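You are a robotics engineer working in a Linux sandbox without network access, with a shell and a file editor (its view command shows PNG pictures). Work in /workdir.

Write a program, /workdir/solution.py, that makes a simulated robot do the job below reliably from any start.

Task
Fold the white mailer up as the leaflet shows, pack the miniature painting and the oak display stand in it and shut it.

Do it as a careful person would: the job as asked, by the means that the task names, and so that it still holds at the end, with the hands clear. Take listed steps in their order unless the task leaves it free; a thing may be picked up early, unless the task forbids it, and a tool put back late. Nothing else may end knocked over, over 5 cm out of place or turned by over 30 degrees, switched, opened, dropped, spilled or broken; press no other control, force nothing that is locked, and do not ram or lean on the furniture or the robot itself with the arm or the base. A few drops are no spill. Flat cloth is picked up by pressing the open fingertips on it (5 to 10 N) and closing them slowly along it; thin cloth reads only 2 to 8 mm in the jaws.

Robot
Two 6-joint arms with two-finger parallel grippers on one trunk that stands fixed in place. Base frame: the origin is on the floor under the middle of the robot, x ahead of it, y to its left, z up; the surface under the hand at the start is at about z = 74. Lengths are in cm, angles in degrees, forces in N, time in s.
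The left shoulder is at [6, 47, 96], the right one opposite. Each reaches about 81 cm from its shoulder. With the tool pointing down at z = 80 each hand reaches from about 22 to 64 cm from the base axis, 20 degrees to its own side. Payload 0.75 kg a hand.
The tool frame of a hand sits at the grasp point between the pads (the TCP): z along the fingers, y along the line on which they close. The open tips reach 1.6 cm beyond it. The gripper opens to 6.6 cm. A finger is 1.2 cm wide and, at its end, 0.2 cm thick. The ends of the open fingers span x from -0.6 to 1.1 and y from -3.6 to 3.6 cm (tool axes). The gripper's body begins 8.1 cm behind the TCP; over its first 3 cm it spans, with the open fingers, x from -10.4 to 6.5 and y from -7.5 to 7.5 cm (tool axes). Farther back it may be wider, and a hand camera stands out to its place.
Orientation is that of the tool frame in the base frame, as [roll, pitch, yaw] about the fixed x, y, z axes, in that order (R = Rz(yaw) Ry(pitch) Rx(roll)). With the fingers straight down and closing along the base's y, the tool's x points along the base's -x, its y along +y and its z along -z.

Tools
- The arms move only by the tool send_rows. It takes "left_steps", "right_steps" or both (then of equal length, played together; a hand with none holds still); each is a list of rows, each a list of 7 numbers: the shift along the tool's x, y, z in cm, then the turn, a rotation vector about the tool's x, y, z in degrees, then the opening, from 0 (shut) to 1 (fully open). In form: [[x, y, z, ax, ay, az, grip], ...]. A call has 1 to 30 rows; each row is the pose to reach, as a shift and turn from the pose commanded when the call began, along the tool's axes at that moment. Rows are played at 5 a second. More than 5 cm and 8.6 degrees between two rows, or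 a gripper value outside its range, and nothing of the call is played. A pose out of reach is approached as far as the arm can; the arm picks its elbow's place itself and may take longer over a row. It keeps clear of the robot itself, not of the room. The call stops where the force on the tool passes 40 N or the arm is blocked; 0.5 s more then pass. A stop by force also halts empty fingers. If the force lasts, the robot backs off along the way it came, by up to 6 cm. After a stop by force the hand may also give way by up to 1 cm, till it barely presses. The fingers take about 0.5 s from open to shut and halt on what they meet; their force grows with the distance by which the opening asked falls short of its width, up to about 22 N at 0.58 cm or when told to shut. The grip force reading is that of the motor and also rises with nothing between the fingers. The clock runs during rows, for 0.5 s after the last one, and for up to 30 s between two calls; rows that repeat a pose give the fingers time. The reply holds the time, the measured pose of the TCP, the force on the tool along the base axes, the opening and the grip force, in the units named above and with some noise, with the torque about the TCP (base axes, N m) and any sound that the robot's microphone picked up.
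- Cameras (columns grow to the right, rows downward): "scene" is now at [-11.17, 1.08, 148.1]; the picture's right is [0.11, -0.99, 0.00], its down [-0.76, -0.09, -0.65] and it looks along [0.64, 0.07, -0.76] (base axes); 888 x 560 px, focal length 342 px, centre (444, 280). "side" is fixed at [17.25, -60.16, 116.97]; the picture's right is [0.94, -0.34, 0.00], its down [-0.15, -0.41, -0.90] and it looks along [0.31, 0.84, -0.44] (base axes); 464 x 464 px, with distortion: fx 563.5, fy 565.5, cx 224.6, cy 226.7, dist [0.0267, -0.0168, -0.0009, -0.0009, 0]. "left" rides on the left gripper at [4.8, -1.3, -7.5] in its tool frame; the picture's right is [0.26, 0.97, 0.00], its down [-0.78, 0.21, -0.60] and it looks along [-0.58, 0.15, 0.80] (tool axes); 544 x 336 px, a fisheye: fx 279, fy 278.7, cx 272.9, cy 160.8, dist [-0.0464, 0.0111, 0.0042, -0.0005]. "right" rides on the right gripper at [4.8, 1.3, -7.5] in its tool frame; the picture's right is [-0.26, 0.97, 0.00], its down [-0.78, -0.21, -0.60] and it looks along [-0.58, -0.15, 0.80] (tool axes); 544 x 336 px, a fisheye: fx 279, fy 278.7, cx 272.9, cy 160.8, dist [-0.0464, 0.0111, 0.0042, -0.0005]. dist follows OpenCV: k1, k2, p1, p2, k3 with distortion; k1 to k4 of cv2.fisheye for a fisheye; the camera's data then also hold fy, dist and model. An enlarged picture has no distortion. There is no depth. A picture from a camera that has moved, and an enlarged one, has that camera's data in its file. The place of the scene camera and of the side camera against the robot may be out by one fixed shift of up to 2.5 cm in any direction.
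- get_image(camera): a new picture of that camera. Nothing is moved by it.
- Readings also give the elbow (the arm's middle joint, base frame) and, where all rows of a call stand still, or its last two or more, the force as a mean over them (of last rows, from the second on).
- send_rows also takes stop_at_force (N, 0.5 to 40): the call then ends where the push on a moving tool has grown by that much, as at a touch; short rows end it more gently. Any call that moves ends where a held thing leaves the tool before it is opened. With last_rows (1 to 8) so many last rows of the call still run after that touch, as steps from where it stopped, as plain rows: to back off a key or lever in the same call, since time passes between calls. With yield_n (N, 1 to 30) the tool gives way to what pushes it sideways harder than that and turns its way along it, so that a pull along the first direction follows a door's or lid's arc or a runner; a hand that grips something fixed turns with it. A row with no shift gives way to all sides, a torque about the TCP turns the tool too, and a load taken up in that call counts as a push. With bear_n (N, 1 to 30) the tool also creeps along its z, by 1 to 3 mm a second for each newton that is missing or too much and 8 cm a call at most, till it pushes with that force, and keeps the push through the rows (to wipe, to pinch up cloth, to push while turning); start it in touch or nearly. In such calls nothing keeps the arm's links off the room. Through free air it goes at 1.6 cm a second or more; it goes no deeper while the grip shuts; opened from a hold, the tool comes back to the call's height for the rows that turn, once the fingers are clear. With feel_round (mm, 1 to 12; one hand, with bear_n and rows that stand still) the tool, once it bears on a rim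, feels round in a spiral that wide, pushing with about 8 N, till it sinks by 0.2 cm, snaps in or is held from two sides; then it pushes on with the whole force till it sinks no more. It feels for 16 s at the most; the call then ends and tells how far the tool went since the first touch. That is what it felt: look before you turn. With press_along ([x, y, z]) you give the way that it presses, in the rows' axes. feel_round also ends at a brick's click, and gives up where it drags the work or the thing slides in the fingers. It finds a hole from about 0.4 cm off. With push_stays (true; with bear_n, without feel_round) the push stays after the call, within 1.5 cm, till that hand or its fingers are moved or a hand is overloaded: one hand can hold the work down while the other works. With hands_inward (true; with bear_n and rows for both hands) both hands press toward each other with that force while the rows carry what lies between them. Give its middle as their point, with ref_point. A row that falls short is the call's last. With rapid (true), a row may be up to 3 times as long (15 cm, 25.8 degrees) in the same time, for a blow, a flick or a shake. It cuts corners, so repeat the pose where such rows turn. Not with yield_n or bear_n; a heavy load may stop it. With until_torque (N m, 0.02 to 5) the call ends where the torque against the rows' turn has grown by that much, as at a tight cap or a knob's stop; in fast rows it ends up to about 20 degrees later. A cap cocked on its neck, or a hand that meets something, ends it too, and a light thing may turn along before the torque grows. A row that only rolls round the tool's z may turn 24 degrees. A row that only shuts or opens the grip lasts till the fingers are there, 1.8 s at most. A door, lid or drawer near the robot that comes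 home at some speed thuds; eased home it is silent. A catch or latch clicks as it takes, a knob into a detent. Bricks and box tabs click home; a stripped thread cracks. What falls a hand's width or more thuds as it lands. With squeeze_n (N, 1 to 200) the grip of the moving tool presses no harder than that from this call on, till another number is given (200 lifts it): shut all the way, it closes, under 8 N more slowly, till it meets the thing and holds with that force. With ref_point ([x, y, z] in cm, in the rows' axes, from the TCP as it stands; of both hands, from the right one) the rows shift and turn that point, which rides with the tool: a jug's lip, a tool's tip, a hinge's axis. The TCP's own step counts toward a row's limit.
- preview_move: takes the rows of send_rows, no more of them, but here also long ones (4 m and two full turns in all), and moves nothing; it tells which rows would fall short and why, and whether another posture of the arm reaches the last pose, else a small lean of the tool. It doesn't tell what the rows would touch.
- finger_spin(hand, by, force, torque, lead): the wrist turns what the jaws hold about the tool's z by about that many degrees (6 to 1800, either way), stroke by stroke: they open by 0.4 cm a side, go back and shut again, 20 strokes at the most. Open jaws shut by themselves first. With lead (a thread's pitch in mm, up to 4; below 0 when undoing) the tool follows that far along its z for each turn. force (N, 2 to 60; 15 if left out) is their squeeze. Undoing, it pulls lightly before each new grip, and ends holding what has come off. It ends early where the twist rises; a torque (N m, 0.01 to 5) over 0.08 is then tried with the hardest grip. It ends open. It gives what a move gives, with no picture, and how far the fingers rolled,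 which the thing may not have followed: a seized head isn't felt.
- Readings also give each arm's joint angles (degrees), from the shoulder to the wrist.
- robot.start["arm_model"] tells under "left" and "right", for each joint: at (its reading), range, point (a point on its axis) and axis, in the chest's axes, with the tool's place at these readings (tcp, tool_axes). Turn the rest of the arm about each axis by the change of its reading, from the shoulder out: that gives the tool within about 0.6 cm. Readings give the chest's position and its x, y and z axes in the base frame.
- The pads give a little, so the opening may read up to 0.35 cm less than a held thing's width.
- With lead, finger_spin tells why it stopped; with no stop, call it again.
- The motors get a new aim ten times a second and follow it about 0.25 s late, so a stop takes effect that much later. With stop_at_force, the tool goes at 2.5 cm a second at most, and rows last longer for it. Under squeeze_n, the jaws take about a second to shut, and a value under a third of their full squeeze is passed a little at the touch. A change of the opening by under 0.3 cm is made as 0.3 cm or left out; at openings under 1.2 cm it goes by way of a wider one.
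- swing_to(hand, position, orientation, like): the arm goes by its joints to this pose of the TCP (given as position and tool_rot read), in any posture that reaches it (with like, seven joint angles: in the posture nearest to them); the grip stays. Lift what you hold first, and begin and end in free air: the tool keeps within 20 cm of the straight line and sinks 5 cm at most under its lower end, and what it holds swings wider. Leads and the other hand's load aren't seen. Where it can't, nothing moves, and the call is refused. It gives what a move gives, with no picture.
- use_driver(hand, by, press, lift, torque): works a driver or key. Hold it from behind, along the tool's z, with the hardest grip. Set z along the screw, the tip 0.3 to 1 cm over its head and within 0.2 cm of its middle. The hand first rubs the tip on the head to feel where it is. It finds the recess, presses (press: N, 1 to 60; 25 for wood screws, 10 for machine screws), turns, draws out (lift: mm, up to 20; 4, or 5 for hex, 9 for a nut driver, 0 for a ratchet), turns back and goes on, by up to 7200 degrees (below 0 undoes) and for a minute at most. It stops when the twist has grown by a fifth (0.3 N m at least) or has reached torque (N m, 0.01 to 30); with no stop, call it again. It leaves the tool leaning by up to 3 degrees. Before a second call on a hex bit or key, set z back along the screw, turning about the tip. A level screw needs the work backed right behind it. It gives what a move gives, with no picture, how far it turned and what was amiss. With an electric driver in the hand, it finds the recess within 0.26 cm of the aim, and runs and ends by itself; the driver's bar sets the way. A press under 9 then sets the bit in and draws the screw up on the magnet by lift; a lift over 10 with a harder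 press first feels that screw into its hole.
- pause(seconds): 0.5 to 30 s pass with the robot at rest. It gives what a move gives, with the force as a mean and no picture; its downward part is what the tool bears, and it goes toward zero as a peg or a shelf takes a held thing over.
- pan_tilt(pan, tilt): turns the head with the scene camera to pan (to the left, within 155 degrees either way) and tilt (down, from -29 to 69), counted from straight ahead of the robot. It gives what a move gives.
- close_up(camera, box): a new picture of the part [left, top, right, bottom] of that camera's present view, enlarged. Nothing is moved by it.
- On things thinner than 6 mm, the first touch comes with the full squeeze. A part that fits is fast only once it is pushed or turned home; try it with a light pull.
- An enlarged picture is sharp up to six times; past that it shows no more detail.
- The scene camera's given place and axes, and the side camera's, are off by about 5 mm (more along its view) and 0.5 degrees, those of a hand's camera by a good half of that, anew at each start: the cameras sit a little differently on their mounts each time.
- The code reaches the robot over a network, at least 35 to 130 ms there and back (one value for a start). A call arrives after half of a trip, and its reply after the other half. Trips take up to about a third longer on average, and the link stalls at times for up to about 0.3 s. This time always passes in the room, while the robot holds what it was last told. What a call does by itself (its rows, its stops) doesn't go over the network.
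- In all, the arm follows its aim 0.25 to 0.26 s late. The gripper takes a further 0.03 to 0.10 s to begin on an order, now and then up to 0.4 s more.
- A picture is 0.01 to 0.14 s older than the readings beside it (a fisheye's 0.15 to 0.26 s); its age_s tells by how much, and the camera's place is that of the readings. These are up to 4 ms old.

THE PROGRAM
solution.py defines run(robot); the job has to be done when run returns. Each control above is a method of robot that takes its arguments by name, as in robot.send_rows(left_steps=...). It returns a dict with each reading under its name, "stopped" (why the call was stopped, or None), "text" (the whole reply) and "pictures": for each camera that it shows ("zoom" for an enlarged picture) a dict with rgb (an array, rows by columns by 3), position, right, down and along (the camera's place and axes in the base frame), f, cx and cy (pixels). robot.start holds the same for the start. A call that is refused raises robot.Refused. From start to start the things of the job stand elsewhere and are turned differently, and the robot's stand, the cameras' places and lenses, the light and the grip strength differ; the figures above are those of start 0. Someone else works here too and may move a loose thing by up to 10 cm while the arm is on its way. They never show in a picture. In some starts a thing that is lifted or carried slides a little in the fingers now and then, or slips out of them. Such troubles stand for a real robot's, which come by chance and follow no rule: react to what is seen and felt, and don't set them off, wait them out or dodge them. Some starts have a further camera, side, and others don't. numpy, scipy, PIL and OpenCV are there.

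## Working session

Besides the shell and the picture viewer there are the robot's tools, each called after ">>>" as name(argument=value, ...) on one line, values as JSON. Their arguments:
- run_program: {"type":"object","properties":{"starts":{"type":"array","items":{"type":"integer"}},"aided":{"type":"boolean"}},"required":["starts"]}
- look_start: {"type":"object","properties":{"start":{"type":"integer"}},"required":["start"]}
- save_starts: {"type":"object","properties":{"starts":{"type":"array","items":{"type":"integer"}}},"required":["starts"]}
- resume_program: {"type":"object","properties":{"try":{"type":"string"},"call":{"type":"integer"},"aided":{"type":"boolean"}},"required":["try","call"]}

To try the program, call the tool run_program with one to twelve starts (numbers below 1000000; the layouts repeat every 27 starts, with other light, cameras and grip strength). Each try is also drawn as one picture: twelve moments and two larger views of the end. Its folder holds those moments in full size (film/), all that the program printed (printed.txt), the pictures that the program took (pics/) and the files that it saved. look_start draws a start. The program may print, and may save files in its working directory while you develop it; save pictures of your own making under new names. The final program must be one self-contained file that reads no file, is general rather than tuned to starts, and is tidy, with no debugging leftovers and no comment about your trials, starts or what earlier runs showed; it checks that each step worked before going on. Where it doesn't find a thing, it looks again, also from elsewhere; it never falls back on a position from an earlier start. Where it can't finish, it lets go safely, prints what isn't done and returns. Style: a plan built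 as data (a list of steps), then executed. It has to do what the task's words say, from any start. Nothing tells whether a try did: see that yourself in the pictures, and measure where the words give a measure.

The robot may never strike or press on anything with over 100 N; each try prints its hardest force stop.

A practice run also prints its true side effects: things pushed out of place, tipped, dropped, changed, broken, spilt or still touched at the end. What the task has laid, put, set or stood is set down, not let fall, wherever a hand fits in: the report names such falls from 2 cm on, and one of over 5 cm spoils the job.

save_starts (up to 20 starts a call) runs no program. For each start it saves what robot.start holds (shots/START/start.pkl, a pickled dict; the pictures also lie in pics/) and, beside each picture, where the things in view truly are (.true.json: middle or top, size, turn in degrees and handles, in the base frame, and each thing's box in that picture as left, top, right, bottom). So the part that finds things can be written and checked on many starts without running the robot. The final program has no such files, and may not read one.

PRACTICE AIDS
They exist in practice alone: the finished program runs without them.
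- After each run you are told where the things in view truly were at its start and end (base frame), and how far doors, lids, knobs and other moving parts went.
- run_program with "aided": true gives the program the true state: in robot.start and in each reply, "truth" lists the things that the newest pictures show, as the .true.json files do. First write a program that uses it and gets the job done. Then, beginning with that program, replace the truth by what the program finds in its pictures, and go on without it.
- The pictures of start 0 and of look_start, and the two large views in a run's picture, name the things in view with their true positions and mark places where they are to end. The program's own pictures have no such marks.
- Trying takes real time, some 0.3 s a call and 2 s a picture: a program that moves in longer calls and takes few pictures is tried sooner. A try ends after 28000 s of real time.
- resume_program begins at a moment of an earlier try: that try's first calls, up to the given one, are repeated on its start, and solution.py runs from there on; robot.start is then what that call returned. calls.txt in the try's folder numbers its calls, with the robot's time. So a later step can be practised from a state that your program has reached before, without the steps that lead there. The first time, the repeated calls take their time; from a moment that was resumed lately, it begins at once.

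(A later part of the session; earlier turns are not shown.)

```bash
cd /workdir && sed -n '/== 6/,$p' runs/061_start6/log.txt | cut -c1-190 | head -150
```

```text
== 6 fold the front wall up t=224
228 straddle:9 l 4.02,-5.28,7.04 m-0.0,-0.0,-0.0 gap6.59 g0 F-19,1,1 
229 straddle:10 l 3.98,-5.18,2.95 m0.0,-0.1,0.0 gap6.59 g0 F7,1,4 
  look#33 left ok 122 0.65 err 0.25,0.12,0.04,0.13,0.12,0.23 at 33.28,8.48,-67.69 off -0.4,-0.0,0.3 f=-2/0
232 land:2 l 4.23,-5.21,1.37 m-0.2,-0.1,-0.1 gap6.59 g0 F-19,-1,3 
233 land:3 l 3.93,-5.26,0.27 m0.1,-0.0,0.0 gap6.59 g0 F3,1,4 
  touched left 0.27 -> 0.28
234 straddle:16 l 3.78,-5.28,0.07 m0.2,-0.0,0.2 gap6.59 g0 F-2,1,21 
236 straddle:17 l 3.98,-6.03,0.11 m0.0,0.7,0.2 gap5.23 g0 F-17,1,3 box 34.0,8.4,-68
240 straddle:30 l 3.88,-6.24,0.23 m0.1,0.9,0.1 gap4.1 g0 F-17,-9,13 box 34.2,8.6,-68
243 straddle:32 l 3.86,-5.48,0.11 m0.1,0.2,0.2 gap6.59 g0 F5,0,14 box 34.6,8.9,-68
245 rise:2 l 4.13,-5.40,9.81 m-0.1,0.1,0.2 gap6.59 g0 F-4,1,-8 
248 aside:3 l -19.70,11.07,19.08 m-0.1,-0.0,-0.1 gap6.59 g0 F10,11,-0 
  look#34 scene ok 368 0.89 err 0.01,-0.01,-0.01,0.03,-0.01,0.07 at 34.33,9.03,-66.97 off -0.3,0.1,1.0 f=1/-0
# Try 1 to fold the front wall up: the front is at 1 degrees
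  look#35 scene ok 372 0.90 err 0.02,-0.01,-0.01,0.02,-0.01,0.07 at 34.32,9.04,-66.97 off -0.3,0.1,1.0 f=1/-0
256 drag:14 l -12.21,0.04,8.03 m-0.3,-0.0,-0.0 gap0.31 g0 F-8,-5,2 | r 12.39,-0.08,8.11 m0.1,0.1,-0.1 gap0.08 g0 F10,-17,1 
  look#36 left ok 152 0.44 err 0.18,-0.00,0.09,-0.28,0.32,-0.14 at 34.22,9.02,-66.79 off -0.4,0.1,1.2
258 land:2 l -12.78,-0.11,1.18 m0.3,0.1,0.1 gap0.0 g24 F4,3,5 | r 12.48,-0.14,1.24 m0.0,0.1,0.1 gap0.08 g0 F1,-2,5 
260 land:3 l -12.72,-0.17,0.33 m0.2,0.2,-0.0 gap0.0 g24 F-8,-4,6 | r 12.45,0.07,0.42 m0.1,-0.1,-0.1 gap0.08 g0 F5,-8,4 
  touched left 0.33 -> 0.36
  touched right 0.42 -> 0.41
261 drag:17 l -12.69,-0.12,0.28 m0.2,0.1,0.0 gap0.0 g24 F-18,-7,26 | r 12.48,0.09,0.33 m0.0,-0.1,-0.0 gap0.04 g0 F-1,-2,9 
262 drag:19 l -12.49,0.25,0.35 m-0.0,-0.2,-0.1 gap0.0 g24 F13,8,-1 | r 12.82,0.35,0.34 m-0.3,-0.3,-0.0 gap0.08 g0 F-8,21,3 box 34.0,8.7,-67
263 drag:20 l -12.55,0.06,0.32 m0.0,-0.3,-0.0 gap0.0 g24 F12,9,1 | r 12.76,0.21,0.34 m-0.6,-0.6,-0.0 gap0.08 g0 F-6,23,3 box 33.8,8.7,-67
264 drag:21 l -12.56,0.04,0.34 m0.1,-0.0,-0.0 gap0.0 g24 F-11,-5,7 | r 12.63,0.11,0.39 m-0.1,-0.1,-0.1 gap0.08 g0 F11,-20,4 
265 rise:2 l -12.46,0.02,7.93 m-0.0,-0.0,0.1 gap0.0 g24 F-2,-2,-10 | r 12.63,0.02,7.56 m-0.1,-0.0,0.4 gap0.08 g0 F3,-3,-9 box 33.7,8.7,-66
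268 aside:3 l -18.64,12.15,19.14 m-0.0,-0.1,-0.1 gap6.59 g0 F1,-2,-10 | r 33.82,-12.38,19.06 m0.1,-0.1,-0.1 gap6.59 g0 F-0,14,-1 
  look#37 scene ok 355 0.86 err -0.00,0.01,0.00,0.03,-0.02,0.03 at 33.48,8.88,-65.75 off -0.2,0.2,0.2
271 straddle:9 l 4.10,-5.24,6.95 m-0.1,-0.1,0.0 gap6.59 g0 F-19,2,0 
272 straddle:10 l 3.96,-5.29,3.12 m0.0,-0.0,-0.1 gap6.59 g0 F5,-1,5 
  look#38 left ok 120 0.64 err 0.20,0.12,0.02,0.21,0.10,0.05 at 33.31,8.79,-65.79 off -0.4,0.1,0.2 f=-1/0
274 land:2 l 4.03,-5.21,1.35 m-0.0,-0.1,-0.0 gap6.59 g0 F-9,-1,5 
276 land:3 l 3.84,-5.32,0.31 m0.2,0.0,-0.0 gap6.59 g0 F-9,-1,5 
  touched left 0.31 -> 0.31
277 straddle:16 l 3.85,-5.26,0.12 m0.2,-0.0,0.2 gap6.55 g0 F-5,2,22 
278 straddle:17 l 3.89,-5.85,0.09 m0.1,0.5,0.2 gap5.66 g9 F12,-3,5 box 33.7,8.7,-67
283 straddle:30 l 3.83,-5.99,0.29 m0.2,0.7,0.0 gap4.13 g0 F-9,-5,14 box 33.9,8.9,-67
286 straddle:32 l 4.01,-5.40,0.12 m-0.0,0.1,0.2 gap6.59 g0 F6,0,13 
288 rise:2 l 3.89,-5.33,9.66 m0.1,0.0,0.3 gap6.59 g0 F-4,0,-8 
291 aside:3 l -18.99,11.65,19.16 m-0.2,-0.1,-0.2 gap6.59 g0 F11,10,-1 
  look#39 scene ok 367 0.89 err 0.01,-0.00,-0.00,0.03,-0.01,0.05 at 33.75,9.05,-65.88 off -0.3,0.2,1.1 f=1/0
# Try 2 to fold the front wall up: the front is at 1 degrees
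  look#40 scene ok 370 0.90 err 0.01,-0.00,-0.00,0.03,-0.02,0.05 at 33.74,9.06,-65.88 off -0.3,0.2,1.1 f=1/0
298 straddle:9 l 3.97,-5.31,6.92 m0.0,0.0,0.1 gap6.59 g0 F-20,1,1 
299 straddle:10 l 3.99,-5.33,3.06 m0.0,0.0,-0.1 gap6.59 g0 F6,-1,6 
  look#41 left ok 121 0.64 err 0.19,0.08,0.02,0.12,0.16,0.03 at 33.58,9.01,-65.92 off -0.4,0.1,1.1 f=-1/0
301 land:2 l 3.90,-5.20,1.24 m0.1,-0.1,0.1 gap6.59 g0 F-11,-1,4 
303 land:3 l 4.17,-5.26,0.54 m-0.2,-0.0,-0.2 gap6.59 g0 F1,0,4 
  touched left 0.54 -> 0.45
304 straddle:16 l 3.95,-5.18,0.03 m0.0,-0.1,0.3 gap6.59 g0 F11,1,20 
305 straddle:17 l 3.93,-5.97,0.02 m0.1,0.7,0.3 gap5.66 g9 F9,-3,4 
310 straddle:30 l 3.96,-5.85,0.23 m0.0,0.6,0.1 gap5.58 g8 F-16,-9,18 f=52
313 straddle:32 l 3.90,-5.46,0.05 m0.1,0.2,0.2 gap6.55 g0 F11,0,12 box 34.1,9.0,-67 f=22
313 straddle:16 l 3.90,-5.46,0.08 m0.1,0.2,0.2 gap6.55 g0 F19,-2,1 
315 straddle:17 l 3.81,-5.49,0.03 m0.2,0.2,0.3 gap5.03 g5 F4,-1,5 f=24
319 straddle:30 l 3.94,-5.50,0.67 m0.1,0.2,-0.4 gap4.33 g7 F-19,-6,13 f=79
323 straddle:32 l 3.81,-5.30,0.05 m0.2,0.0,0.2 gap6.55 g0 F6,0,12 box 34.3,9.0,-67 f=37
323 straddle:16 l 3.82,-5.30,0.08 m0.2,0.0,0.2 gap6.55 g0 F-0,2,-0 
325 straddle:17 l 3.80,-5.32,0.01 m0.2,0.0,0.3 gap4.56 g0 F1,-1,2 box 34.0,8.8,-67
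326 straddle:21 l 3.81,-5.49,0.03 m0.2,0.2,0.3 gap3.35 g2 F-7,-1,5 f=49
328 straddle:21 l 3.82,-5.69,0.03 m0.2,0.4,0.3 gap1.87 g3 F5,-1,4 f=65
329 straddle:21 l 3.80,-5.79,0.02 m0.2,0.5,0.3 gap0.51 g3 F9,-2,6 box 33.8,8.7,-67 f=79
331 straddle:21 l 3.78,-5.27,0.05 m0.2,-0.0,0.3 gap0.27 g12 F-8,-2,4 box 34.3,9.0,-67 f=82
335 straddle:23 l 4.21,-4.98,0.98 m-0.2,-0.3,-0.7 gap1.44 g23 F-20,-9,23 box 34.5,8.8,-66 tilt4 b=4 f=115
  ! pause stopped (left hand): the force on the tool passed its limit at 40 N (the readings are from after the stop); the commanded pose is now the measured one
  wait box 34.1,8.9,-66 b=-0 f=134
340 straddle:25 l 3.89,-5.46,0.30 m0.1,0.2,0.0 gap0.2 g19 F22,0,-6 f=85
342 straddle:26 l 3.95,-5.31,0.43 m0.0,0.0,-0.1 gap2.54 g0 F-0,1,-3 box 33.9,8.8,-66 f=70
343 rise:2 l 4.32,-5.33,10.84 m-0.3,0.0,-0.8 gap2.54 g0 F-4,-0,-9 
345 aside:3 l -18.82,10.85,20.05 m-0.2,0.3,-1.0 gap6.59 g0 F11,10,-0 
  look#42 scene ok 331 0.78 err -0.02,0.00,0.01,0.02,-0.03,-0.00 at 33.65,8.93,-65.66 off -0.2,0.1,0.3 f=70/70
== 7 raise the back wall t=347
354 hold:4 r 2.15,-1.57,8.91 m-0.1,-0.0,0.1 gap0.0 g24 F17,-17,-0 
  look#43 right ok 105 0.48 err 0.05,-0.14,-0.04,-0.12,-0.46,0.02 at 33.63,9.00,-65.68 off -0.3,0.2,0.3
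356 land:2 r 2.21,-1.51,1.31 m-0.2,-0.1,-0.0 gap0.0 g24 F-1,3,4 
358 land:3 r 2.05,-1.46,0.39 m-0.1,-0.1,-0.1 gap0.0 g24 F-5,6,4 
  touched right 0.39 -> 0.41
359 hold:7 r 2.05,-1.51,0.34 m-0.1,-0.1,-0.0 gap0.0 g23 F8,-9,18 
362 raise_back:11 l -15.10,14.39,4.95 m0.1,0.2,0.0 gap6.59 g0 F2,4,4 
363 land:2 l -15.12,14.56,0.90 m0.1,0.0,0.1 gap6.59 g0 F-5,-8,8 
364 land:3 l -15.09,14.70,0.14 m0.1,-0.1,-0.1 gap6.55 g0 F-1,-4,9 
  touched left 0.14 -> 0.11
365 track:4 l -15.14,14.45,0.64 m0.1,0.2,0.3 gap6.59 g0 F5,8,-12 
366 track:4 l -13.90,14.65,0.87 m-0.0,0.1,0.0 gap6.59 g0 F-7,-8,7 
367 track:4 l -12.27,14.64,0.48 m-0.0,0.0,0.0 gap6.59 g0 F-7,-7,7 
369 track:4 l -10.63,14.59,0.20 m0.1,0.1,0.2 gap6.59 g0 F-11,-8,8 LW=16
370 track:4 l -8.91,14.60,0.41 m0.1,0.0,0.1 gap6.59 g0 F-9,-7,7 box 33.9,8.8,-67 b=2 LW=26
371 track:4 l -8.77,14.38,1.01 m0.2,0.3,0.6 gap6.59 g0 F6,9,-14 b=6
372 track:4 l -7.74,14.67,1.71 m0.6,0.1,0.9 gap6.59 g0 F-8,-2,-12 box 34.2,8.7,-68 b=11 LW=31 lid=2
377 raise_back:18 l -7.67,5.02,6.41 m0.4,-0.2,0.4 gap6.59 g0 F2,7,5 box 34.2,8.7,-69 b=102 LW=19
  wait b=105
397 raise_back:23 l -16.40,11.46,8.99 m0.1,-0.1,0.2 gap6.59 g0 F7,8,-10 b=57 LW=16
400 rise:2 l -16.39,11.33,13.92 m0.1,0.1,0.1 gap6.59 g0 F-1,-2,-11 | r 2.08,-1.47,13.60 m-0.1,-0.1,0.4 gap0.0 g23 F3,-3,-8 
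405 aside:3 l -18.99,11.32,18.97 m-0.1,-0.1,0.0 gap6.59 g0 F-3,0,-9 | r 33.84,-12.67,19.04 m-0.1,0.0,-0.0 gap6.59 g0 F-2,15,-1 
  look#44 scene ok 280 0.71 err -0.02,-0.02,-0.01,0.01,0.01,0.02 at 33.93,8.84,-68.04 off -0.3,0.2,1.0 f=70/70 b=61/57 lid=0/1
== 8 fold the back wall up t=406
411 drag:14 l -12.61,-0.10,7.92 m0.1,0.1,0.1 gap0.0 g6 F1,2,6 | r 12.51,-0.04,7.98 m-0.0,0.0,0.0 gap2.11 g0 F11,-20,0 
  look#45 left ok 76 0.27 err 0.17,-0.00,0.02,-0.12,-0.07,-0.53 at 33.88,8.88,-67.59 off -0.3,0.3,1.4
414 land:2 l -12.52,0.06,1.33 m0.0,-0.1,-0.0 gap0.0 g6 F4,2,6 | r 12.58,0.15,1.41 m-0.1,-0.1,-0.1 gap0.08 g0 F-1,3,5 
415 land:3 l -12.63,-0.05,0.29 m0.1,0.0,0.0 gap0.0 g6 F-4,-3,4 | r 12.45,-0.05,0.38 m0.0,0.0,-0.1 gap0.08 g0 F-1,1,6 
  touched left 0.29 -> 0.32
  touched right 0.38 -> 0.39
416 drag:17 l -12.52,0.06,0.24 m0.0,-0.1,0.1 gap0.0 g6 F-10,-0,20 | r 12.51,-0.00,0.37 m-0.0,0.0,-0.1 gap0.08 g0 F-2,3,6 
419 drag:19 l -12.66,-0.16,0.23 m0.2,0.2,0.1 gap0.0 g7 F-11,-15,17 | r 12.26,0.28,0.37 m0.2,-0.3,-0.1 gap0.08 g0 F-15,12,2 box 36.9,4.1,-88
420 drag:20 l -12.46,-0.01,0.23 m0.1,0.2,0.1 gap0.0 g5 F-11,-13,16 | r 12.46,0.06,0.38 m0.3,-0.3,-0.1 gap0.08 g0 F-12,13,2 box 36.9,3.9,-89
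421 drag:21 l -12.46,0.01,0.26 m-0.0,-0.0,0.0 gap0.0 g6 F10,10,-4 | r 12.43,0.05,0.39 m0.1,-0.1,-0.1 gap0.0 g26 F11,-10,7 
422 rise:2 l -12.66,0.09,7.70 m0.2,-0.1,0.3 gap0.0 g5 F-4,-2,-8 | r 12.41,-0.01,7.72 m0.1,0.0,0.3 gap0.0 g25 F2,-2,-9 
425 aside:3 l -26.98,-0.40,19.01 m-0.0,-0.1,-0.0 gap6.59 g0 F6,13,-1 | r 30.90,-0.43,19.01 m0.1,-0.1,-0.0 gap6.59 g0 F-7,12,-1 
  look#46 scene ok 270 0.68 err -0.00,0.00,-0.03,0.01,0.01,0.01 at 36.68,4.16,-88.66 off -0.2,0.4,0.3 f=69/70 b=57/57 lid=1/1
430 hold:4 r 1.00,-1.29,9.03 m0.0,0.1,-0.0 gap0.0 g0 F20,-9,0 b=53 lid=0
  look#47 right ok 106 0.47 err -0.05,0.14,0.02,-0.25,-0.35,0.05 at 36.71,4.03,-88.64 off -0.2,0.2,0.4
432 land:2 r 0.95,-1.17,1.33 m0.1,-0.0,-0.0 gap0.0 g0 F-4,1,4 
434 land:3 r 0.89,-1.20,0.47 m0.1,-0.0,-0.2 gap0.0 g0 F-9,3,5 
  touched right 0.47 -> 0.48
435 hold:7 r 0.91,-1.17,0.46 m0.1,-0.0,-0.2 gap0.0 g0 F10,-5,17 
441 fold_back:7 l -14.31,13.52,12.62 m-0.0,-0.1,-0.2 gap5.38 g0 F-4,-17,4 
442 fold_back:8 l -6.80,10.79,8.30 m-0.0,0.1,-0.0 gap5.38 g0 F-8,-16,7 
444 pinch:1 l -6.79,10.93,8.38 m-0.0,-0.0,-0.1 gap1.79 g0 F-1,-2,3 
# Try 1 to fold the back wall up: the left hand did not get hold of the card
445 withdraw:5 l -6.81,10.94,8.37 m0.0,-0.0,0.0 gap3.31 g0 F-1,-5,1 b=55
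446 withdraw:11 l -11.17,12.40,10.59 m0.2,0.0,0.6 gap3.31 g0 F1,0,-8 
447 withdraw:11 l -10.99,12.35,11.47 m-0.0,0.1,0.5 gap3.31 g0 F2,6,-9 
448 withdraw:11 l -21.12,12.42,15.59 m0.1,0.0,0.4 gap3.31 g0 F3,20,-6 
452 withdraw:5 r 0.90,-1.17,0.49 m-0.0,0.0,-0.0 gap0.0 g0 F13,-6,-1 
454 withdraw:11 r 1.34,-3.07,5.13 m-0.2,0.1,0.5 gap0.0 g0 F-19,9,-7 
455 withdraw:11 r 1.16,-2.97,11.51 m-0.0,0.0,0.5 gap0.0 g0 F3,0,-8 
458 withdraw:11 r 20.92,-2.92,16.03 m0.1,-0.0,-0.0 gap0.0 g0 F-14,8,-1 
  look#48 scene ok 274 0.69 err 0.01,-0.00,-0.02,0.01,0.00,-0.00 at 36.75,4.26,-88.73 off -0.3,0.4,0.3 f=70/70 b=59/55 lid=1/0
466 hold:4 r 1.18,-1.15,9.01 m-0.2,-0.0,-0.0 gap0.0 g0 F21,-8,0 
  look#49 right ok 120 0.52 err -0.04,0.08,-0.02,-0.15,-0.43,-0.03 at 36.76,4.17,-88.67 off -0.2,0.3,0.3
469 land:2 r 0.94,-1.19,1.31 m0.1,-0.0,-0.0 gap0.0 g0 F-6,1,5 
470 land:3 r 0.95,-1.16,0.46 m0.1,-0.0,-0.2 gap0.0 g0 F2,-1,6 box 37.0,4.0,-90
  touched right 0.46 -> 0.47
471 hold:7 r 0.95,-1.14,0.44 m0.0,-0.1,-0.1 gap0.0 g1 F2,-2,20 
477 fold_back:7 l -14.47,13.12,12.73 m0.1,-0.0,-0.1 gap5.42 g0 F-6,-17,3 
478 fold_back:8 l -6.82,10.59,8.51 m0.0,0.0,-0.1 gap5.42 g0 F-8,-15,6 
480 pinch:1 l -6.88,10.74,8.43 m0.1,-0.1,-0.0 gap0.7 g0 F-5,-12,4 b=58 LW=12
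484 fold_back:10 l -6.85,2.79,9.32 m0.1,-0.3,-0.1 gap0.2 g21 F7,13,-4 b=108 LW=6
487 fold_back:11 r 22.89,-6.09,11.30 m0.1,-0.1,0.0 gap0.0 g0 F-12,6,-3 box 37.0,4.0,-89
490 fold_back:12 l -6.71,-1.61,6.60 m-0.1,-0.2,-0.3 gap0.23 g20 F6,8,8 b=137 LbE=-2
  wait box 36.8,4.0,-89 b=140 LbE=-7
510 fold_back:14 l -7.04,6.86,9.71 m0.2,-0.0,0.0 gap0.2 g21 F-6,-14,5 box 37.0,4.2,-90 b=83 LbE=-1
511 fold_back:16 l -6.81,6.79,9.72 m0.0,0.0,0.0 gap5.54 g0 F-7,-12,5 b=81 LW=11
512 fold_back:17 l -14.48,7.54,14.26 m0.1,-0.1,0.3 gap5.54 g0 F6,13,-8 
517 aside:3 l -26.77,0.03,18.97 m-0.1,-0.2,0.0 gap6.44 g0 F4,15,0 | r 31.12,-1.34,19.09 m0.0,-0.1,-0.1 gap6.59 g0 F-4,5,-4 
  look#50 scene ok 305 0.74 err 0.01,-0.01,-0.02,0.01,0.00,0.01 at 36.81,4.49,-88.96 off -0.2,0.3,1.0 f=69/70 b=82/81 lid=0/-0
== 9 fold the right ears in t=519
525 hold:4 l -3.41,-2.03,9.03 m-0.2,-0.2,-0.0 gap0.0 g15 F-14,-10,0 
  look#51 left ok 41 0.25 err 0.01,0.16,0.02,0.01,-0.02,0.26 at 36.81,4.35,-89.17 off -0.2,0.2,0.8
```

```bash
cd /workdir && grep -n "def straddle" -A62 dev/job_ctx10.py | cut -c1-200
```

```text
139:    def straddle(self, hand, name, crease, out, length, x, goal):
140-        """Lifts a flap off the table: one finger stands just inside its crease, the other grips its edge, and the hand rolls."""
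141-        arm = self.arms[hand]; out = np.array(out, float); R = frame(-UP, x); side = -int(np.sign(R[:, 1]@out)); wide = min(OPEN, length+0.8)
142-        axis = np.cross(out, UP); level = -np.degrees(0.37/wide)
143-
144-        def at(roll, z=THICK, gap=wide, **more):
145-            return self.aim(np.array([*crease, z])-0.35*out, turn(roll*axis)@R, gap, side, **more)
146-        self.travel({hand: at(level, 7)}); self.move({hand: at(level, 3)}, free=True); self.disturbed(0.3, 1); self.look(hand, **{name: 5})
147-        self.move({hand: at(level, 1.2)}, step=0.7, free=True)
148-        self.act({hand: at(level)}, step=0.3); rep(self, 'down', hand)
149-        for _ in range(6):
150-            angle = self.state.get(name, 0.); grip = 0.2+length*cosd(angle); push = 12 if angle < 15 else 6
151-            self.act({hand: at(level, push=push)})
152-            self.move({hand: at(level, gap=grip, bite=1.5 if angle < 30 else 0.8, push=push)}, squeeze_n=10, hold=2); rep(self, 'close', hand)
153-            while angle >= 30 and grip > THICK and not self.gripping(hand):
154-                grip = max(THICK, min(grip, arm.gap)-0.6); angle = np.degrees(np.arccos((grip-THICK)/length))
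155-                self.move({hand: at(level, gap=grip, bite=0.8, push=push)}, hold=1); rep(self, 'more', hand)
156-            pinched = arm.gap < 1; angle = 90 if pinched else angle; roll = min(goal-angle, 52)+level*(not pinched)
157-            grips = (THICK, THICK) if pinched else (grip-0.1, grip-0.4)
158-            stopped = self.move({hand: [at(roll*f, gap=gap, bite=1.5, push=push) for f, gap in zip((0.5, 1), grips)]}, spin=3, squeeze_n=20 if pinched else 10); rep(self, 'roll', hand)
159-            held = not stopped and self.last[hand+'_gripper_force'] > 3; reached = angle+roll-level
160-            if held and pinched:
161-                self.last = self.robot.pause(seconds=30); rep(self, 'held', hand)
162-                self.move({hand: at(-5, gap=THICK, bite=1.5, push=push)}); self.move({hand: at(-5, gap=2.5, push=3)}, hold=1); rep(self, 'back', hand)
163-            else:
164-                self.act({hand: [replace(at(0, push=3), R=arm.aim.R), at(level, push=3)]}); rep(self, 'back', hand)
165-            if held:
166-                self.state[name] = (0.59 if pinched else 0.45)*reached
167-                if reached > goal-8:
168-                    break
169-
170-    def gripping(self, hand):
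171-        return self.last[hand+'_gripper_force'] > 6.5
172-
173-    def lift_side(self, hand):
174-        s = SIDE[hand]
175-        self.straddle(hand, f'{hand} inner', (s*15.92, 0), s*X, 5.48, Y, 53); self.rise(hand, height=8); self.aside(hand)
176-
177-    def lift_wing(self, hand='left'):
178-        s = SIDE[hand]
179-        self.straddle(hand, f'{hand} wing', (s*8.18, 17.6), s*X, 4.92, Y, 40); self.rise(hand, height=8)
180-
181-    def lift_front(self, hand='left', along=4.):
182-        self.straddle(hand, 'front', (along, -HINGE), -Y, WALL, -X, 138); self.rise(hand, height=10)
183-
184-    def against(self, name, angle, spot, R, gap=0., side=0, off=0., force=0., face=-1, **creases):
185-        """The aim that puts a finger on a panel's outer face, the fingertip over spot, when the panel is folded to angle."""
186-        axes, origin = placed({**self.state, name: angle, **creases})[name]
187-        aim = Aim(origin+axes@[*spot, 0], self.axes@R, gap, side, -face*force*axes[:, 2])
188-        points = (aim.outline()-origin)@axes
189-        depth = np.max(-face*points[over(name, points), 2], initial=0)
190-        return replace(aim, at=aim.at+face*axes[:, 2]*(depth+THICK/2+off))
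191-
192-    def arc(self, name, keys, start, end, **more):
193-        """Aims that take a panel from one angle to another. keys has, for some angles, the spot to push on and the tool's axes."""
194-        angles = [k[0] for k in keys]; aims = []; rest = self.state.get(name, 0.); _, crease, out, _ = PANELS[name]
195-        for angle in np.linspace(start, end, int(abs(end-start)/6)+2):
196-            at = np.interp(angle, angles, range(len(keys))); i = min(int(at), len(keys)-2); (_, a, A), (_, b, B) = keys[i:i+2]
197-            spot = np.array(a)+(at-i)*(np.array(b)-a); R = A@turn((at-i)*rotvec(A.T@B))
198-            force = SPRING*LENGTH[name]*np.clip(min(angle-rest, angle/2), 0, None)/((spot-crease)@out)
199-            aims.append(replace(self.against(name, angle, spot, R, force=force, **more), note={name: angle}))
200-        return aims
201-
```

```bash
cd /workdir && for s in 0 1 5; do echo "--- $s"; sed -n '/== 6/,/== 7/p' runs/061_start$s/log.txt | grep -E "straddle:(16|17|21|23|25|30)|wait|!" | cut -c1-150; done; sed -n '/== 9/,$p' runs/061_start6/log.txt | cut -c1-170 | head -70
```

```text
--- 0
253 straddle:16 l 3.98,-5.52,0.17 m0.0,0.2,0.1 gap6.56 g0 F-16,2,20 
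254 straddle:17 l 4.01,-6.06,0.12 m-0.0,0.8,0.2 gap5.56 g8 F16,-4,8 
260 straddle:30 l 3.84,-6.14,0.28 m0.2,0.8,0.0 gap4.06 g0 F-8,-4,12 box 33.5,9.4,-65
280 straddle:16 l 3.87,-5.37,0.19 m0.1,0.1,0.1 gap6.51 g0 F-13,2,23 
281 straddle:17 l 3.99,-6.39,0.15 m0.0,1.1,0.2 gap4.66 g2 F-5,-2,4 box 34.4,9.7,-65
286 straddle:30 l 3.82,-6.24,0.27 m0.2,0.9,0.0 gap4.06 g0 F-15,-9,12 
321 straddle:16 l 3.93,-5.30,0.19 m0.1,-0.0,0.1 gap6.53 g0 F-11,3,20 
322 straddle:17 l 3.95,-6.19,0.14 m0.1,0.9,0.2 gap5.47 g6 F17,-4,10 
327 straddle:30 l 3.78,-6.19,0.32 m0.2,0.9,-0.0 gap4.15 g0 F-18,-8,13 box 33.6,9.6,-65
348 straddle:16 l 3.88,-5.24,0.16 m0.1,-0.1,0.1 gap6.51 g0 F-1,2,23 
349 straddle:17 l 3.95,-6.30,0.13 m0.0,1.0,0.2 gap4.62 g1 F-12,-0,3 box 34.7,10.2,-64
354 straddle:30 l 3.79,-6.07,0.23 m0.2,0.8,0.1 gap4.05 g0 F-17,-8,15 box 34.8,10.4,-64
--- 1
232 straddle:16 l 3.94,-5.10,0.11 m0.1,-0.2,0.2 gap6.54 g0 F0,3,23 
233 straddle:17 l 3.94,-6.07,0.04 m0.1,0.8,0.3 gap5.43 g9 F18,-2,7 
237 straddle:30 l 3.75,-6.03,0.16 m0.2,0.7,0.1 gap4.08 g0 F-13,-8,12 box 33.9,9.0,-66
257 straddle:16 l 3.83,-5.31,0.08 m0.2,0.0,0.2 gap6.57 g0 F-10,1,24 
259 straddle:17 l 3.83,-5.84,0.06 m0.2,0.5,0.2 gap5.13 g1 F-11,-0,3 box 34.8,9.3,-66
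263 straddle:30 l 3.81,-6.15,0.17 m0.2,0.8,0.1 gap4.05 g0 F-15,-9,13 
298 straddle:16 l 3.95,-5.27,0.22 m0.0,-0.0,0.1 gap6.57 g0 F-20,3,20 
299 straddle:17 l 3.97,-5.98,0.19 m0.0,0.7,0.1 gap5.52 g7 F8,-3,5 box 33.4,9.0,-65
304 straddle:30 l 3.86,-5.63,0.69 m0.1,0.3,-0.4 gap5.13 g8 F-19,-8,22 box 33.6,9.2,-65 f=51
307 straddle:16 l 4.05,-5.44,0.25 m-0.0,0.1,0.1 gap6.57 g0 F1,-1,1 
309 straddle:17 l 4.05,-5.54,0.26 m-0.0,0.2,0.0 gap5.04 g8 F-5,-0,4 
314 straddle:30 l 4.01,-5.35,0.80 m-0.0,0.1,-0.5 gap4.65 g8 F-14,-4,15 f=70
318 straddle:16 l 4.05,-5.19,0.29 m-0.1,-0.1,0.0 gap6.57 g0 F15,1,3 
319 straddle:17 l 3.96,-5.43,0.21 m0.0,0.1,0.1 gap4.62 g8 F-4,-1,7 box 33.6,9.0,-65
324 straddle:30 l 3.95,-5.31,0.58 m0.1,0.0,-0.3 gap4.11 g9 F-17,-6,15 f=86
328 straddle:16 l 3.94,-5.25,0.28 m0.1,-0.1,0.0 gap6.6 g0 F1,1,-3 
330 straddle:17 l 3.89,-5.34,0.21 m0.1,0.0,0.1 gap4.32 g2 F-7,-1,5 box 33.2,8.7,-65
331 straddle:21 l 3.90,-5.62,0.18 m0.1,0.3,0.1 gap3.03 g1 F-15,-1,4 f=55
332 straddle:21 l 3.91,-5.79,0.16 m0.1,0.5,0.1 gap1.5 g2 F-4,-2,5 f=69
334 straddle:21 l 3.93,-5.71,0.18 m0.1,0.4,0.1 gap0.24 g12 F-12,-2,4 f=84
339 straddle:23 l 3.98,-5.20,0.35 m0.0,-0.1,-0.0 gap0.54 g18 F-14,-7,15 box 33.6,8.8,-65 f=128
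  wait f=132
357 straddle:25 l 4.08,-5.35,0.41 m-0.1,0.0,-0.1 gap0.21 g18 F13,1,7 f=85
--- 5
244 straddle:16 l 4.02,-5.04,0.19 m-0.0,-0.3,0.1 gap6.57 g0 F5,3,20 
245 straddle:17 l 3.84,-5.93,0.16 m0.2,0.6,0.1 gap5.33 g3 F5,-1,5 box 33.6,8.4,-67
249 straddle:30 l 3.72,-6.09,0.30 m0.3,0.8,0.0 gap4.15 g0 F-14,-9,12 box 33.7,8.5,-68
285 straddle:16 l 4.00,-5.09,0.24 m-0.0,-0.2,0.1 gap6.57 g0 F-11,1,19 
287 straddle:17 l 4.02,-6.13,0.20 m-0.0,0.8,0.1 gap5.46 g4 F-13,-3,11 
291 straddle:30 l 3.58,-5.79,0.27 m0.4,0.5,0.0 gap4.19 g0 F-14,-7,12 box 33.3,8.9,-65
311 straddle:16 l 3.99,-5.14,0.25 m0.0,-0.2,0.1 gap6.57 g0 F-7,2,23 
312 straddle:17 l 3.97,-6.15,0.21 m0.0,0.9,0.1 gap5.39 g8 F14,-3,6 
317 straddle:30 l 3.87,-6.02,0.34 m0.1,0.7,-0.0 gap4.09 g0 F-14,-7,15 box 34.5,9.2,-65
352 straddle:16 l 3.94,-5.08,0.23 m0.1,-0.2,0.1 gap6.54 g0 F-13,2,21 
353 straddle:17 l 3.98,-6.07,0.20 m0.0,0.8,0.1 gap5.49 g6 F-5,-3,14 
358 straddle:30 l 3.64,-5.96,0.34 m0.4,0.7,-0.0 gap4.03 g0 F-14,-8,12 box 33.6,9.0,-65
== 9 fold the right ears in t=519
525 hold:4 l -3.41,-2.03,9.03 m-0.2,-0.2,-0.0 gap0.0 g15 F-14,-10,0 
  look#51 left ok 41 0.25 err 0.01,0.16,0.02,0.01,-0.02,0.26 at 36.81,4.35,-89.17 off -0.2,0.2,0.8
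528 land:2 l -3.52,-2.01,1.52 m-0.1,-0.2,-0.2 gap0.0 g15 F3,3,5 
529 land:3 l -3.61,-2.21,0.30 m0.0,0.0,-0.0 gap0.0 g15 F-0,-0,5 
  touched left 0.30 -> 0.37
530 hold:7 l -3.59,-2.21,0.28 m-0.0,0.0,0.0 gap0.0 g15 F-10,-9,20 
532 fold_ears:9 r 18.92,9.18,10.47 m-0.0,0.2,0.1 gap3.67 g0 F6,-12,4 
535 fold_ears:10 r 12.80,9.06,2.48 m0.1,0.0,0.0 gap0.0 g24 F7,-10,6 
540 fold_ears:11 r 6.21,3.10,3.21 m0.0,-0.0,-0.0 gap0.0 g24 F10,-7,8 b=71 RbE=134
  wait RbE=136
559 fold_ears:16 r 10.60,2.24,3.07 m0.0,0.1,0.2 gap0.0 g23 F-9,8,-10 RbE=81
561 fold_ears:17 r 16.60,2.32,10.24 m0.0,0.0,0.0 gap0.0 g24 F-9,10,-9 
564 fold_ears:9 r 18.74,-9.88,10.10 m0.2,-0.0,-0.2 gap0.0 g23 F-8,10,-8 
566 fold_ears:10 r 12.98,-9.70,1.88 m-0.1,0.1,0.1 gap0.0 g23 F10,-5,7 
572 fold_ears:11 r 6.03,-4.13,3.61 m0.1,0.2,0.0 gap0.0 g24 F11,-6,7 f=62 RfE=140
  wait 
591 fold_ears:16 r 10.77,-3.16,3.73 m-0.0,-0.0,0.2 gap0.0 g24 F-8,7,-11 RfE=84
592 fold_ears:17 r 16.78,-3.18,10.81 m-0.0,-0.0,0.1 gap0.0 g24 F-8,9,-8 
594 rise:2 l -3.58,-2.21,13.58 m-0.0,0.0,0.4 gap0.0 g15 F-2,-3,-9 | r 16.66,-3.16,13.99 m0.1,-0.0,0.0 gap0.0 g24 F0,-2,-8 
599 aside:3 l -26.69,-0.24,18.98 m0.0,-0.2,0.0 gap6.59 g0 F6,12,-1 | r 31.21,-1.21,19.08 m0.1,-0.1,-0.1 gap6.59 g0 F-0,-0,-10 
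  look#52 scene ok 266 0.74 err 0.00,-0.01,-0.01,-0.00,-0.00,0.02 at 36.87,4.44,-88.97 off -0.2,0.3,1.0 f=62/62 b=72/70 lid=1/-0 RfE=84/84 RbE=81/81
== 10 fold the left ears in t=601
607 hold:4 r 3.56,-2.34,9.00 m0.0,0.1,0.0 gap0.0 g24 F16,-11,-0 
  look#53 right ok 44 0.30 err 0.10,0.08,0.02,0.27,0.15,-0.59 at 36.80,4.37,-88.47 off -0.3,0.3,1.5
610 land:2 r 3.50,-2.31,1.28 m0.1,0.1,0.0 gap0.0 g24 F-5,3,5 
611 land:3 r 3.51,-2.22,0.44 m0.1,0.0,-0.1 gap0.0 g24 F12,-8,6 
  touched right 0.44 -> 0.45
612 hold:7 r 3.53,-2.21,0.41 m0.1,0.0,-0.1 gap0.0 g23 F4,-3,20 
615 fold_ears:9 l -18.86,10.10,9.84 m-0.0,0.1,0.1 gap0.0 g7 F-4,-10,5 
616 fold_ears:10 l -12.98,9.74,1.93 m0.1,0.2,-0.0 gap0.0 g8 F-6,-11,7 box 37.2,4.2,-90
622 fold_ears:11 l -6.19,3.60,3.51 m0.0,0.1,0.1 gap0.0 g8 F-9,-8,7 LbE=132
  wait LbE=136
641 fold_ears:16 l -10.78,2.98,3.54 m0.2,-0.0,0.3 gap0.0 g7 F4,2,-8 LbE=81
643 fold_ears:17 l -16.77,2.97,10.64 m0.1,0.0,0.2 gap0.0 g8 F7,10,-8 
646 fold_ears:9 l -18.80,-10.43,9.48 m-0.1,0.0,-0.1 gap0.0 g7 F6,10,-8 
  ! send_rows ["left hand out of reach, approached as far as the arm can: row 3 (row 3: the arm would meet the robot's body; short by 0.7 cm and 0.0 degrees)"]
649 fold_ears:10 l -17.16,-10.59,4.90 m-0.0,-0.0,-0.0 gap0.0 g8 F0,-1,1 
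# Try 1 to fold the left ears in: a pose is out of reach
650 withdraw:5 l -17.16,-10.59,4.90 m0.0,0.0,0.0 gap0.0 g8 F1,-2,0 
651 withdraw:11 l -20.56,-10.91,9.01 m0.1,0.0,0.1 gap0.0 g8 F7,9,-8 
652 withdraw:11 l -20.49,-10.90,12.04 m-0.0,0.0,-0.0 gap0.0 g8 F0,-3,-10 
654 withdraw:11 l -21.05,-10.83,16.10 m0.0,-0.1,-0.1 gap0.0 g7 F2,-1,-11 
656 withdraw:5 r 3.44,-2.15,0.43 m0.0,-0.0,-0.0 gap0.0 g23 F6,-5,1 
658 withdraw:11 r 4.98,-2.39,5.19 m-0.1,-0.0,0.5 gap0.0 g23 F-15,10,-7 
659 withdraw:11 r 5.02,-2.39,11.58 m-0.1,-0.0,0.4 gap0.0 g24 F3,-2,-9 
662 withdraw:11 r 20.89,-2.46,15.86 m0.1,0.1,0.1 gap0.0 g24 F-11,10,-3 
  look#54 scene ok 261 0.76 err 0.00,-0.01,-0.01,0.00,-0.00,0.02 at 36.96,4.55,-89.03 off -0.2,0.3,1.0 f=62/62 b=71/70 lid=1/-0 LfE=9/-0 LbE=81/81
671 hold:4 r 3.71,-2.14,9.09 m-0.1,-0.1,-0.1 gap0.0 g24 F17,-10,-0 
  look#55 right ok 47 0.32 err -0.07,0.13,0.08,0.23,-0.81,-0.53 at 36.99,4.52,-88.42 off -0.2,0.3,1.6
674 land:2 r 3.50,-2.20,1.29 m0.1,0.0,0.0 gap0.0 g24 F-5,2,5 
675 land:3 r 3.56,-2.21,0.47 m0.0,0.0,-0.2 gap0.0 g24 F6,-4,6 box 37.3,4.4,-90
  touched right 0.47 -> 0.46
676 hold:7 r 3.53,-2.17,0.44 m0.1,-0.0,-0.1 gap0.0 g24 F12,-9,22 
679 fold_ears:9 l -19.21,-9.82,9.63 m0.0,0.1,0.2 gap0.0 g7 F-1,3,5 
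680 fold_ears:10 l -13.30,-9.46,1.76 m0.1,0.1,0.1 gap0.0 g8 F-7,-6,7 
686 fold_ears:11 l -6.05,-4.40,3.87 m-0.1,0.0,-0.1 gap0.0 g7 F-6,-3,6 LfE=143
  wait f=61 LfE=145
705 fold_ears:16 l -10.95,-3.68,4.10 m0.2,0.0,0.1 gap0.0 g7 F9,8,-11 LfE=86
707 fold_ears:17 l -16.86,-3.66,11.07 m0.1,-0.0,0.1 gap0.0 g8 F8,10,-8 
709 rise:2 l -16.70,-3.59,14.07 m-0.1,-0.1,-0.1 gap0.0 g7 F0,-4,-9 | r 3.46,-2.22,13.57 m0.1,0.0,0.4 gap0.0 g24 F2,-3,-9 
713 aside:3 l -26.39,-0.13,19.09 m-0.1,-0.1,-0.1 gap6.59 g0 F-3,-5,-9 | r 31.35,-1.83,19.03 m0.1,-0.0,-0.0 gap6.59 g0 F-8,13,-1 
  look#56 scene ok 259 0.76 err 0.00,-0.01,-0.01,0.00,-0.00,0.02 at 37.10,4.72,-89.05 off -0.2,0.3,0.9 f=59/61 b=71/70 lid=1/-0 LfE=-1/86 LbE=81/81
# Try 2 to fold the left ears in: the left front ear is at -1 degrees
  look#57 scene ok 266 0.76 err 0.01,-0.01,-0.00,-0.00,-0.00,0.01 at 37.10,4.73,-89.04 off -0.2,0.3,1.0 f=59/61 b=71/70 lid=1/-0 LfE=-2/86 LbE=81/81
723 hold:4 r 3.57,-2.25,9.08 m0.0,0.0,-0.1 gap0.0 g0 F16,-10,1 
  look#58 right ok 42 0.28 err -0.07,-0.09,0.10,0.07,-0.27,-0.06 at 37.17,4.83,-88.96 off -0.1,0.4,1.0
725 land:2 r 3.60,-2.36,1.26 m0.0,0.2,0.0 gap0.0 g0 F5,-5,4 
727 land:3 r 3.51,-2.24,0.51 m0.1,0.0,-0.2 gap0.0 g0 F-4,2,5 
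  touched right 0.51 -> 0.49
```

```bash
cd /workdir && sed -n '/== 7/,$p' runs/061_start1/log.txt | cut -c1-170 | head -64
```

```text
== 7 raise the back wall t=364
371 hold:4 r 2.10,-1.69,9.01 m-0.1,0.1,-0.0 gap0.0 g0 F17,-18,0 
  look#43 right ok 114 0.54 err 0.22,-0.17,-0.11,0.33,0.23,0.03 at 33.21,8.73,-64.74 off -0.4,-0.2,0.3
373 land:2 r 2.08,-1.60,1.24 m-0.1,-0.0,0.1 gap0.0 g0 F-3,5,6 
375 land:3 r 2.17,-1.69,0.28 m-0.2,0.1,0.0 gap0.0 g0 F5,-6,5 
  touched right 0.28 -> 0.36
376 hold:7 r 2.15,-1.65,0.30 m-0.2,0.1,0.0 gap0.0 g0 F11,-13,17 
379 raise_back:11 l -14.97,14.34,5.01 m-0.0,0.3,-0.0 gap6.6 g0 F0,4,5 
380 land:2 l -14.92,14.64,1.07 m-0.1,-0.0,-0.1 gap6.6 g0 F-5,-6,8 
381 land:3 l -14.91,14.66,0.08 m-0.1,-0.1,-0.1 gap6.57 g0 F-1,-2,4 
  touched left 0.08 -> 0.08
382 track:4 l -14.95,14.46,0.85 m-0.1,0.1,0.1 gap6.6 g0 F5,6,-13 
383 track:4 l -14.05,14.65,0.59 m0.0,0.0,0.1 gap6.6 g0 F-5,-7,9 
384 track:4 l -12.25,14.68,0.50 m-0.1,-0.0,0.1 gap6.6 g0 F-7,-6,8 
385 track:4 l -10.51,14.59,0.33 m-0.0,0.0,0.1 gap6.6 g0 F-7,-7,7 LW=16
386 track:4 l -9.18,14.81,0.31 m0.3,-0.2,0.1 gap6.6 g0 F-12,-7,8 box 33.8,8.8,-67 LW=19
388 track:4 l -8.67,14.40,1.28 m0.1,0.1,0.3 gap6.6 g0 F4,7,-15 b=4 LW=31
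389 track:4 l -7.65,14.81,1.92 m0.5,-0.2,0.5 gap6.6 g0 F-8,0,-12 box 34.2,8.6,-69 b=8 LW=37
394 raise_back:18 l -7.29,4.57,6.68 m-0.0,0.3,0.2 gap6.6 g0 F4,4,7 b=0
  wait 
414 raise_back:23 l -16.15,11.35,9.23 m-0.2,0.0,-0.1 gap6.6 g0 F7,8,-10 
416 rise:2 l -16.23,11.47,14.21 m-0.1,-0.1,-0.2 gap6.6 g0 F-1,0,-10 | r 2.17,-1.55,13.52 m-0.2,-0.0,0.5 gap0.0 g0 F2,-0,-9 LW=15
421 aside:3 l -18.92,12.15,19.15 m-0.0,-0.1,-0.2 gap6.6 g0 F0,2,-7 | r 33.46,-12.68,19.04 m0.0,-0.0,-0.0 gap6.6 g0 F-0,16,-2 
  look#44 scene ok 378 0.88 err -0.01,0.02,-0.01,0.03,0.01,0.07 at 33.94,8.43,-69.54 off -0.3,-0.2,-0.5 f=77/78 b=-0/0
# Try 1 to raise the back wall: the back is at -0 degrees
  look#45 scene ok 377 0.88 err -0.00,0.02,-0.01,0.03,0.01,0.06 at 33.94,8.43,-69.54 off -0.3,-0.2,-0.5 f=77/78 b=-0/0
429 drag:14 l -12.52,-0.01,7.73 m0.0,0.0,0.3 gap0.0 g4 F-0,2,7 | r 12.55,-0.00,7.96 m-0.0,0.0,0.0 gap1.8 g0 F10,-18,2 
  look#46 left ok 129 0.38 err 0.02,-0.08,0.04,-0.03,0.09,0.23 at 33.91,8.47,-69.73 off -0.3,-0.1,-0.7
431 land:2 l -12.54,-0.02,1.27 m0.0,0.0,0.0 gap0.0 g4 F3,0,5 | r 12.55,0.01,1.29 m-0.1,-0.0,0.0 gap0.0 g0 F-1,5,4 
432 land:3 l -12.48,-0.00,0.33 m-0.0,0.0,-0.0 gap0.0 g4 F-2,-1,3 | r 12.53,0.08,0.36 m-0.0,-0.1,-0.1 gap0.0 g0 F0,1,4 
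  touched left 0.33 -> 0.35
  touched right 0.36 -> 0.39
433 drag:17 l -12.51,-0.02,0.24 m0.0,0.0,0.1 gap0.0 g4 F-3,-1,14 | r 12.52,0.07,0.34 m-0.0,-0.1,-0.0 gap0.0 g0 F-2,4,11 
434 drag:19 l -12.35,0.25,0.27 m-0.1,-0.3,0.0 gap0.0 g4 F11,7,-2 | r 12.82,0.07,0.34 m-0.3,-0.1,-0.0 gap0.0 g0 F11,-20,17 box 33.6,9.0,-66
435 drag:20 l -12.62,-0.18,0.29 m-0.0,-0.1,0.0 gap0.0 g4 F7,5,-2 | r 12.54,0.22,0.34 m-0.4,-0.3,-0.0 gap0.0 g0 F12,-20,16 box 33.4,9.2,-65
436 drag:21 l -12.57,-0.15,0.30 m0.1,0.1,0.0 gap0.0 g4 F-12,-5,7 | r 12.52,0.22,0.38 m-0.0,-0.2,-0.1 gap0.0 g0 F-9,21,-4 box 33.4,9.2,-64
437 rise:2 l -12.52,0.16,7.99 m0.0,-0.2,0.0 gap0.0 g4 F-1,0,-11 | r 12.53,-0.08,7.49 m-0.0,0.1,0.5 gap0.0 g0 F1,-3,-8 box 33.3,9.1,-65
440 aside:3 l -18.52,11.95,19.08 m-0.1,0.1,-0.1 gap6.6 g0 F1,-0,-9 | r 33.81,-12.40,18.98 m0.1,-0.1,0.0 gap6.6 g0 F0,15,-2 
  look#47 scene ok 348 0.81 err 0.00,-0.00,-0.00,0.03,0.01,0.02 at 33.07,8.88,-65.12 off -0.2,-0.2,-0.1 f=78/78
446 hold:4 r 2.07,-1.57,9.08 m-0.1,-0.0,-0.1 gap0.0 g0 F17,-19,-1 
  look#48 right ok 119 0.56 err 0.23,-0.15,-0.07,0.21,0.16,0.05 at 32.89,8.97,-65.25 off -0.4,-0.1,-0.3
448 land:2 r 2.09,-1.59,1.26 m-0.1,-0.0,0.0 gap0.0 g0 F-4,5,5 
450 land:3 r 1.93,-1.42,0.50 m0.1,-0.2,-0.2 gap0.0 g0 F2,-2,3 
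  touched right 0.50 -> 0.48
451 hold:7 r 2.02,-1.54,0.31 m-0.0,-0.1,-0.0 gap0.0 g0 F7,-8,17 
454 raise_back:11 l -14.95,14.47,5.04 m-0.1,0.1,-0.0 gap6.6 g0 F-0,4,6 
455 land:2 l -14.94,14.56,1.13 m-0.1,0.0,-0.1 gap6.6 g0 F-4,-7,8 
456 land:3 l -14.95,14.72,0.16 m-0.0,-0.1,-0.2 gap6.6 g0 F2,2,4 
  touched left 0.16 -> 0.13
457 track:4 l -15.02,14.48,0.77 m0.0,0.1,0.1 gap6.6 g0 F4,8,-13 
458 track:4 l -13.94,14.68,0.85 m-0.0,0.0,-0.1 gap6.6 g0 F-6,-6,7 
459 track:4 l -12.24,14.71,0.48 m-0.1,-0.1,-0.0 gap6.6 g0 F-7,-6,8 
460 track:4 l -10.49,14.65,0.30 m-0.1,-0.1,0.0 gap6.6 g0 F-7,-8,6 
461 track:4 l -9.18,14.85,0.26 m0.2,-0.3,0.1 gap6.6 g0 F-12,-5,9 box 33.5,9.0,-67 LW=19
462 track:4 l -8.77,14.33,1.14 m0.2,0.0,0.4 gap6.6 g0 F3,7,-14 b=3 LW=28
464 track:4 l -7.65,14.71,1.84 m0.5,-0.2,0.7 gap6.6 g0 F-7,-0,-12 box 33.8,8.8,-70 b=7 LW=37
469 raise_back:18 l -7.32,4.59,6.79 m0.0,0.3,0.1 gap6.6 g0 F4,4,6 b=0
  wait 
489 raise_back:23 l -16.28,11.39,9.08 m-0.0,-0.0,0.1 gap6.6 g0 F6,8,-10 LW=16
491 rise:2 l -16.20,11.55,14.13 m-0.1,-0.2,-0.1 gap6.6 g0 F-3,0,-10 | r 2.08,-1.49,13.67 m-0.1,-0.1,0.3 gap0.0 g0 F1,-1,-10 
496 aside:3 l -18.55,12.31,19.14 m-0.1,-0.3,-0.1 gap6.6 g0 F-0,0,-10 | r 34.00,-12.34,18.94 m-0.0,0.1,0.1 gap6.36 g0 F-1,16,-1 
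  look#49 scene ok 373 0.87 err -0.01,0.01,-0.02,0.03,0.01,0.07 at 33.53,8.53,-69.97 off -0.3,-0.2,0.0 f=77/78 b=-0/0
# Try 2 to raise the back wall: the back is at -0 degrees
  look#50 scene ok 374 0.87 err -0.00,0.01,-0.01,0.03,0.01,0.06 at 33.53,8.53,-69.96 off -0.3,-0.2,0.0 f=77/78 b=-0/0
```

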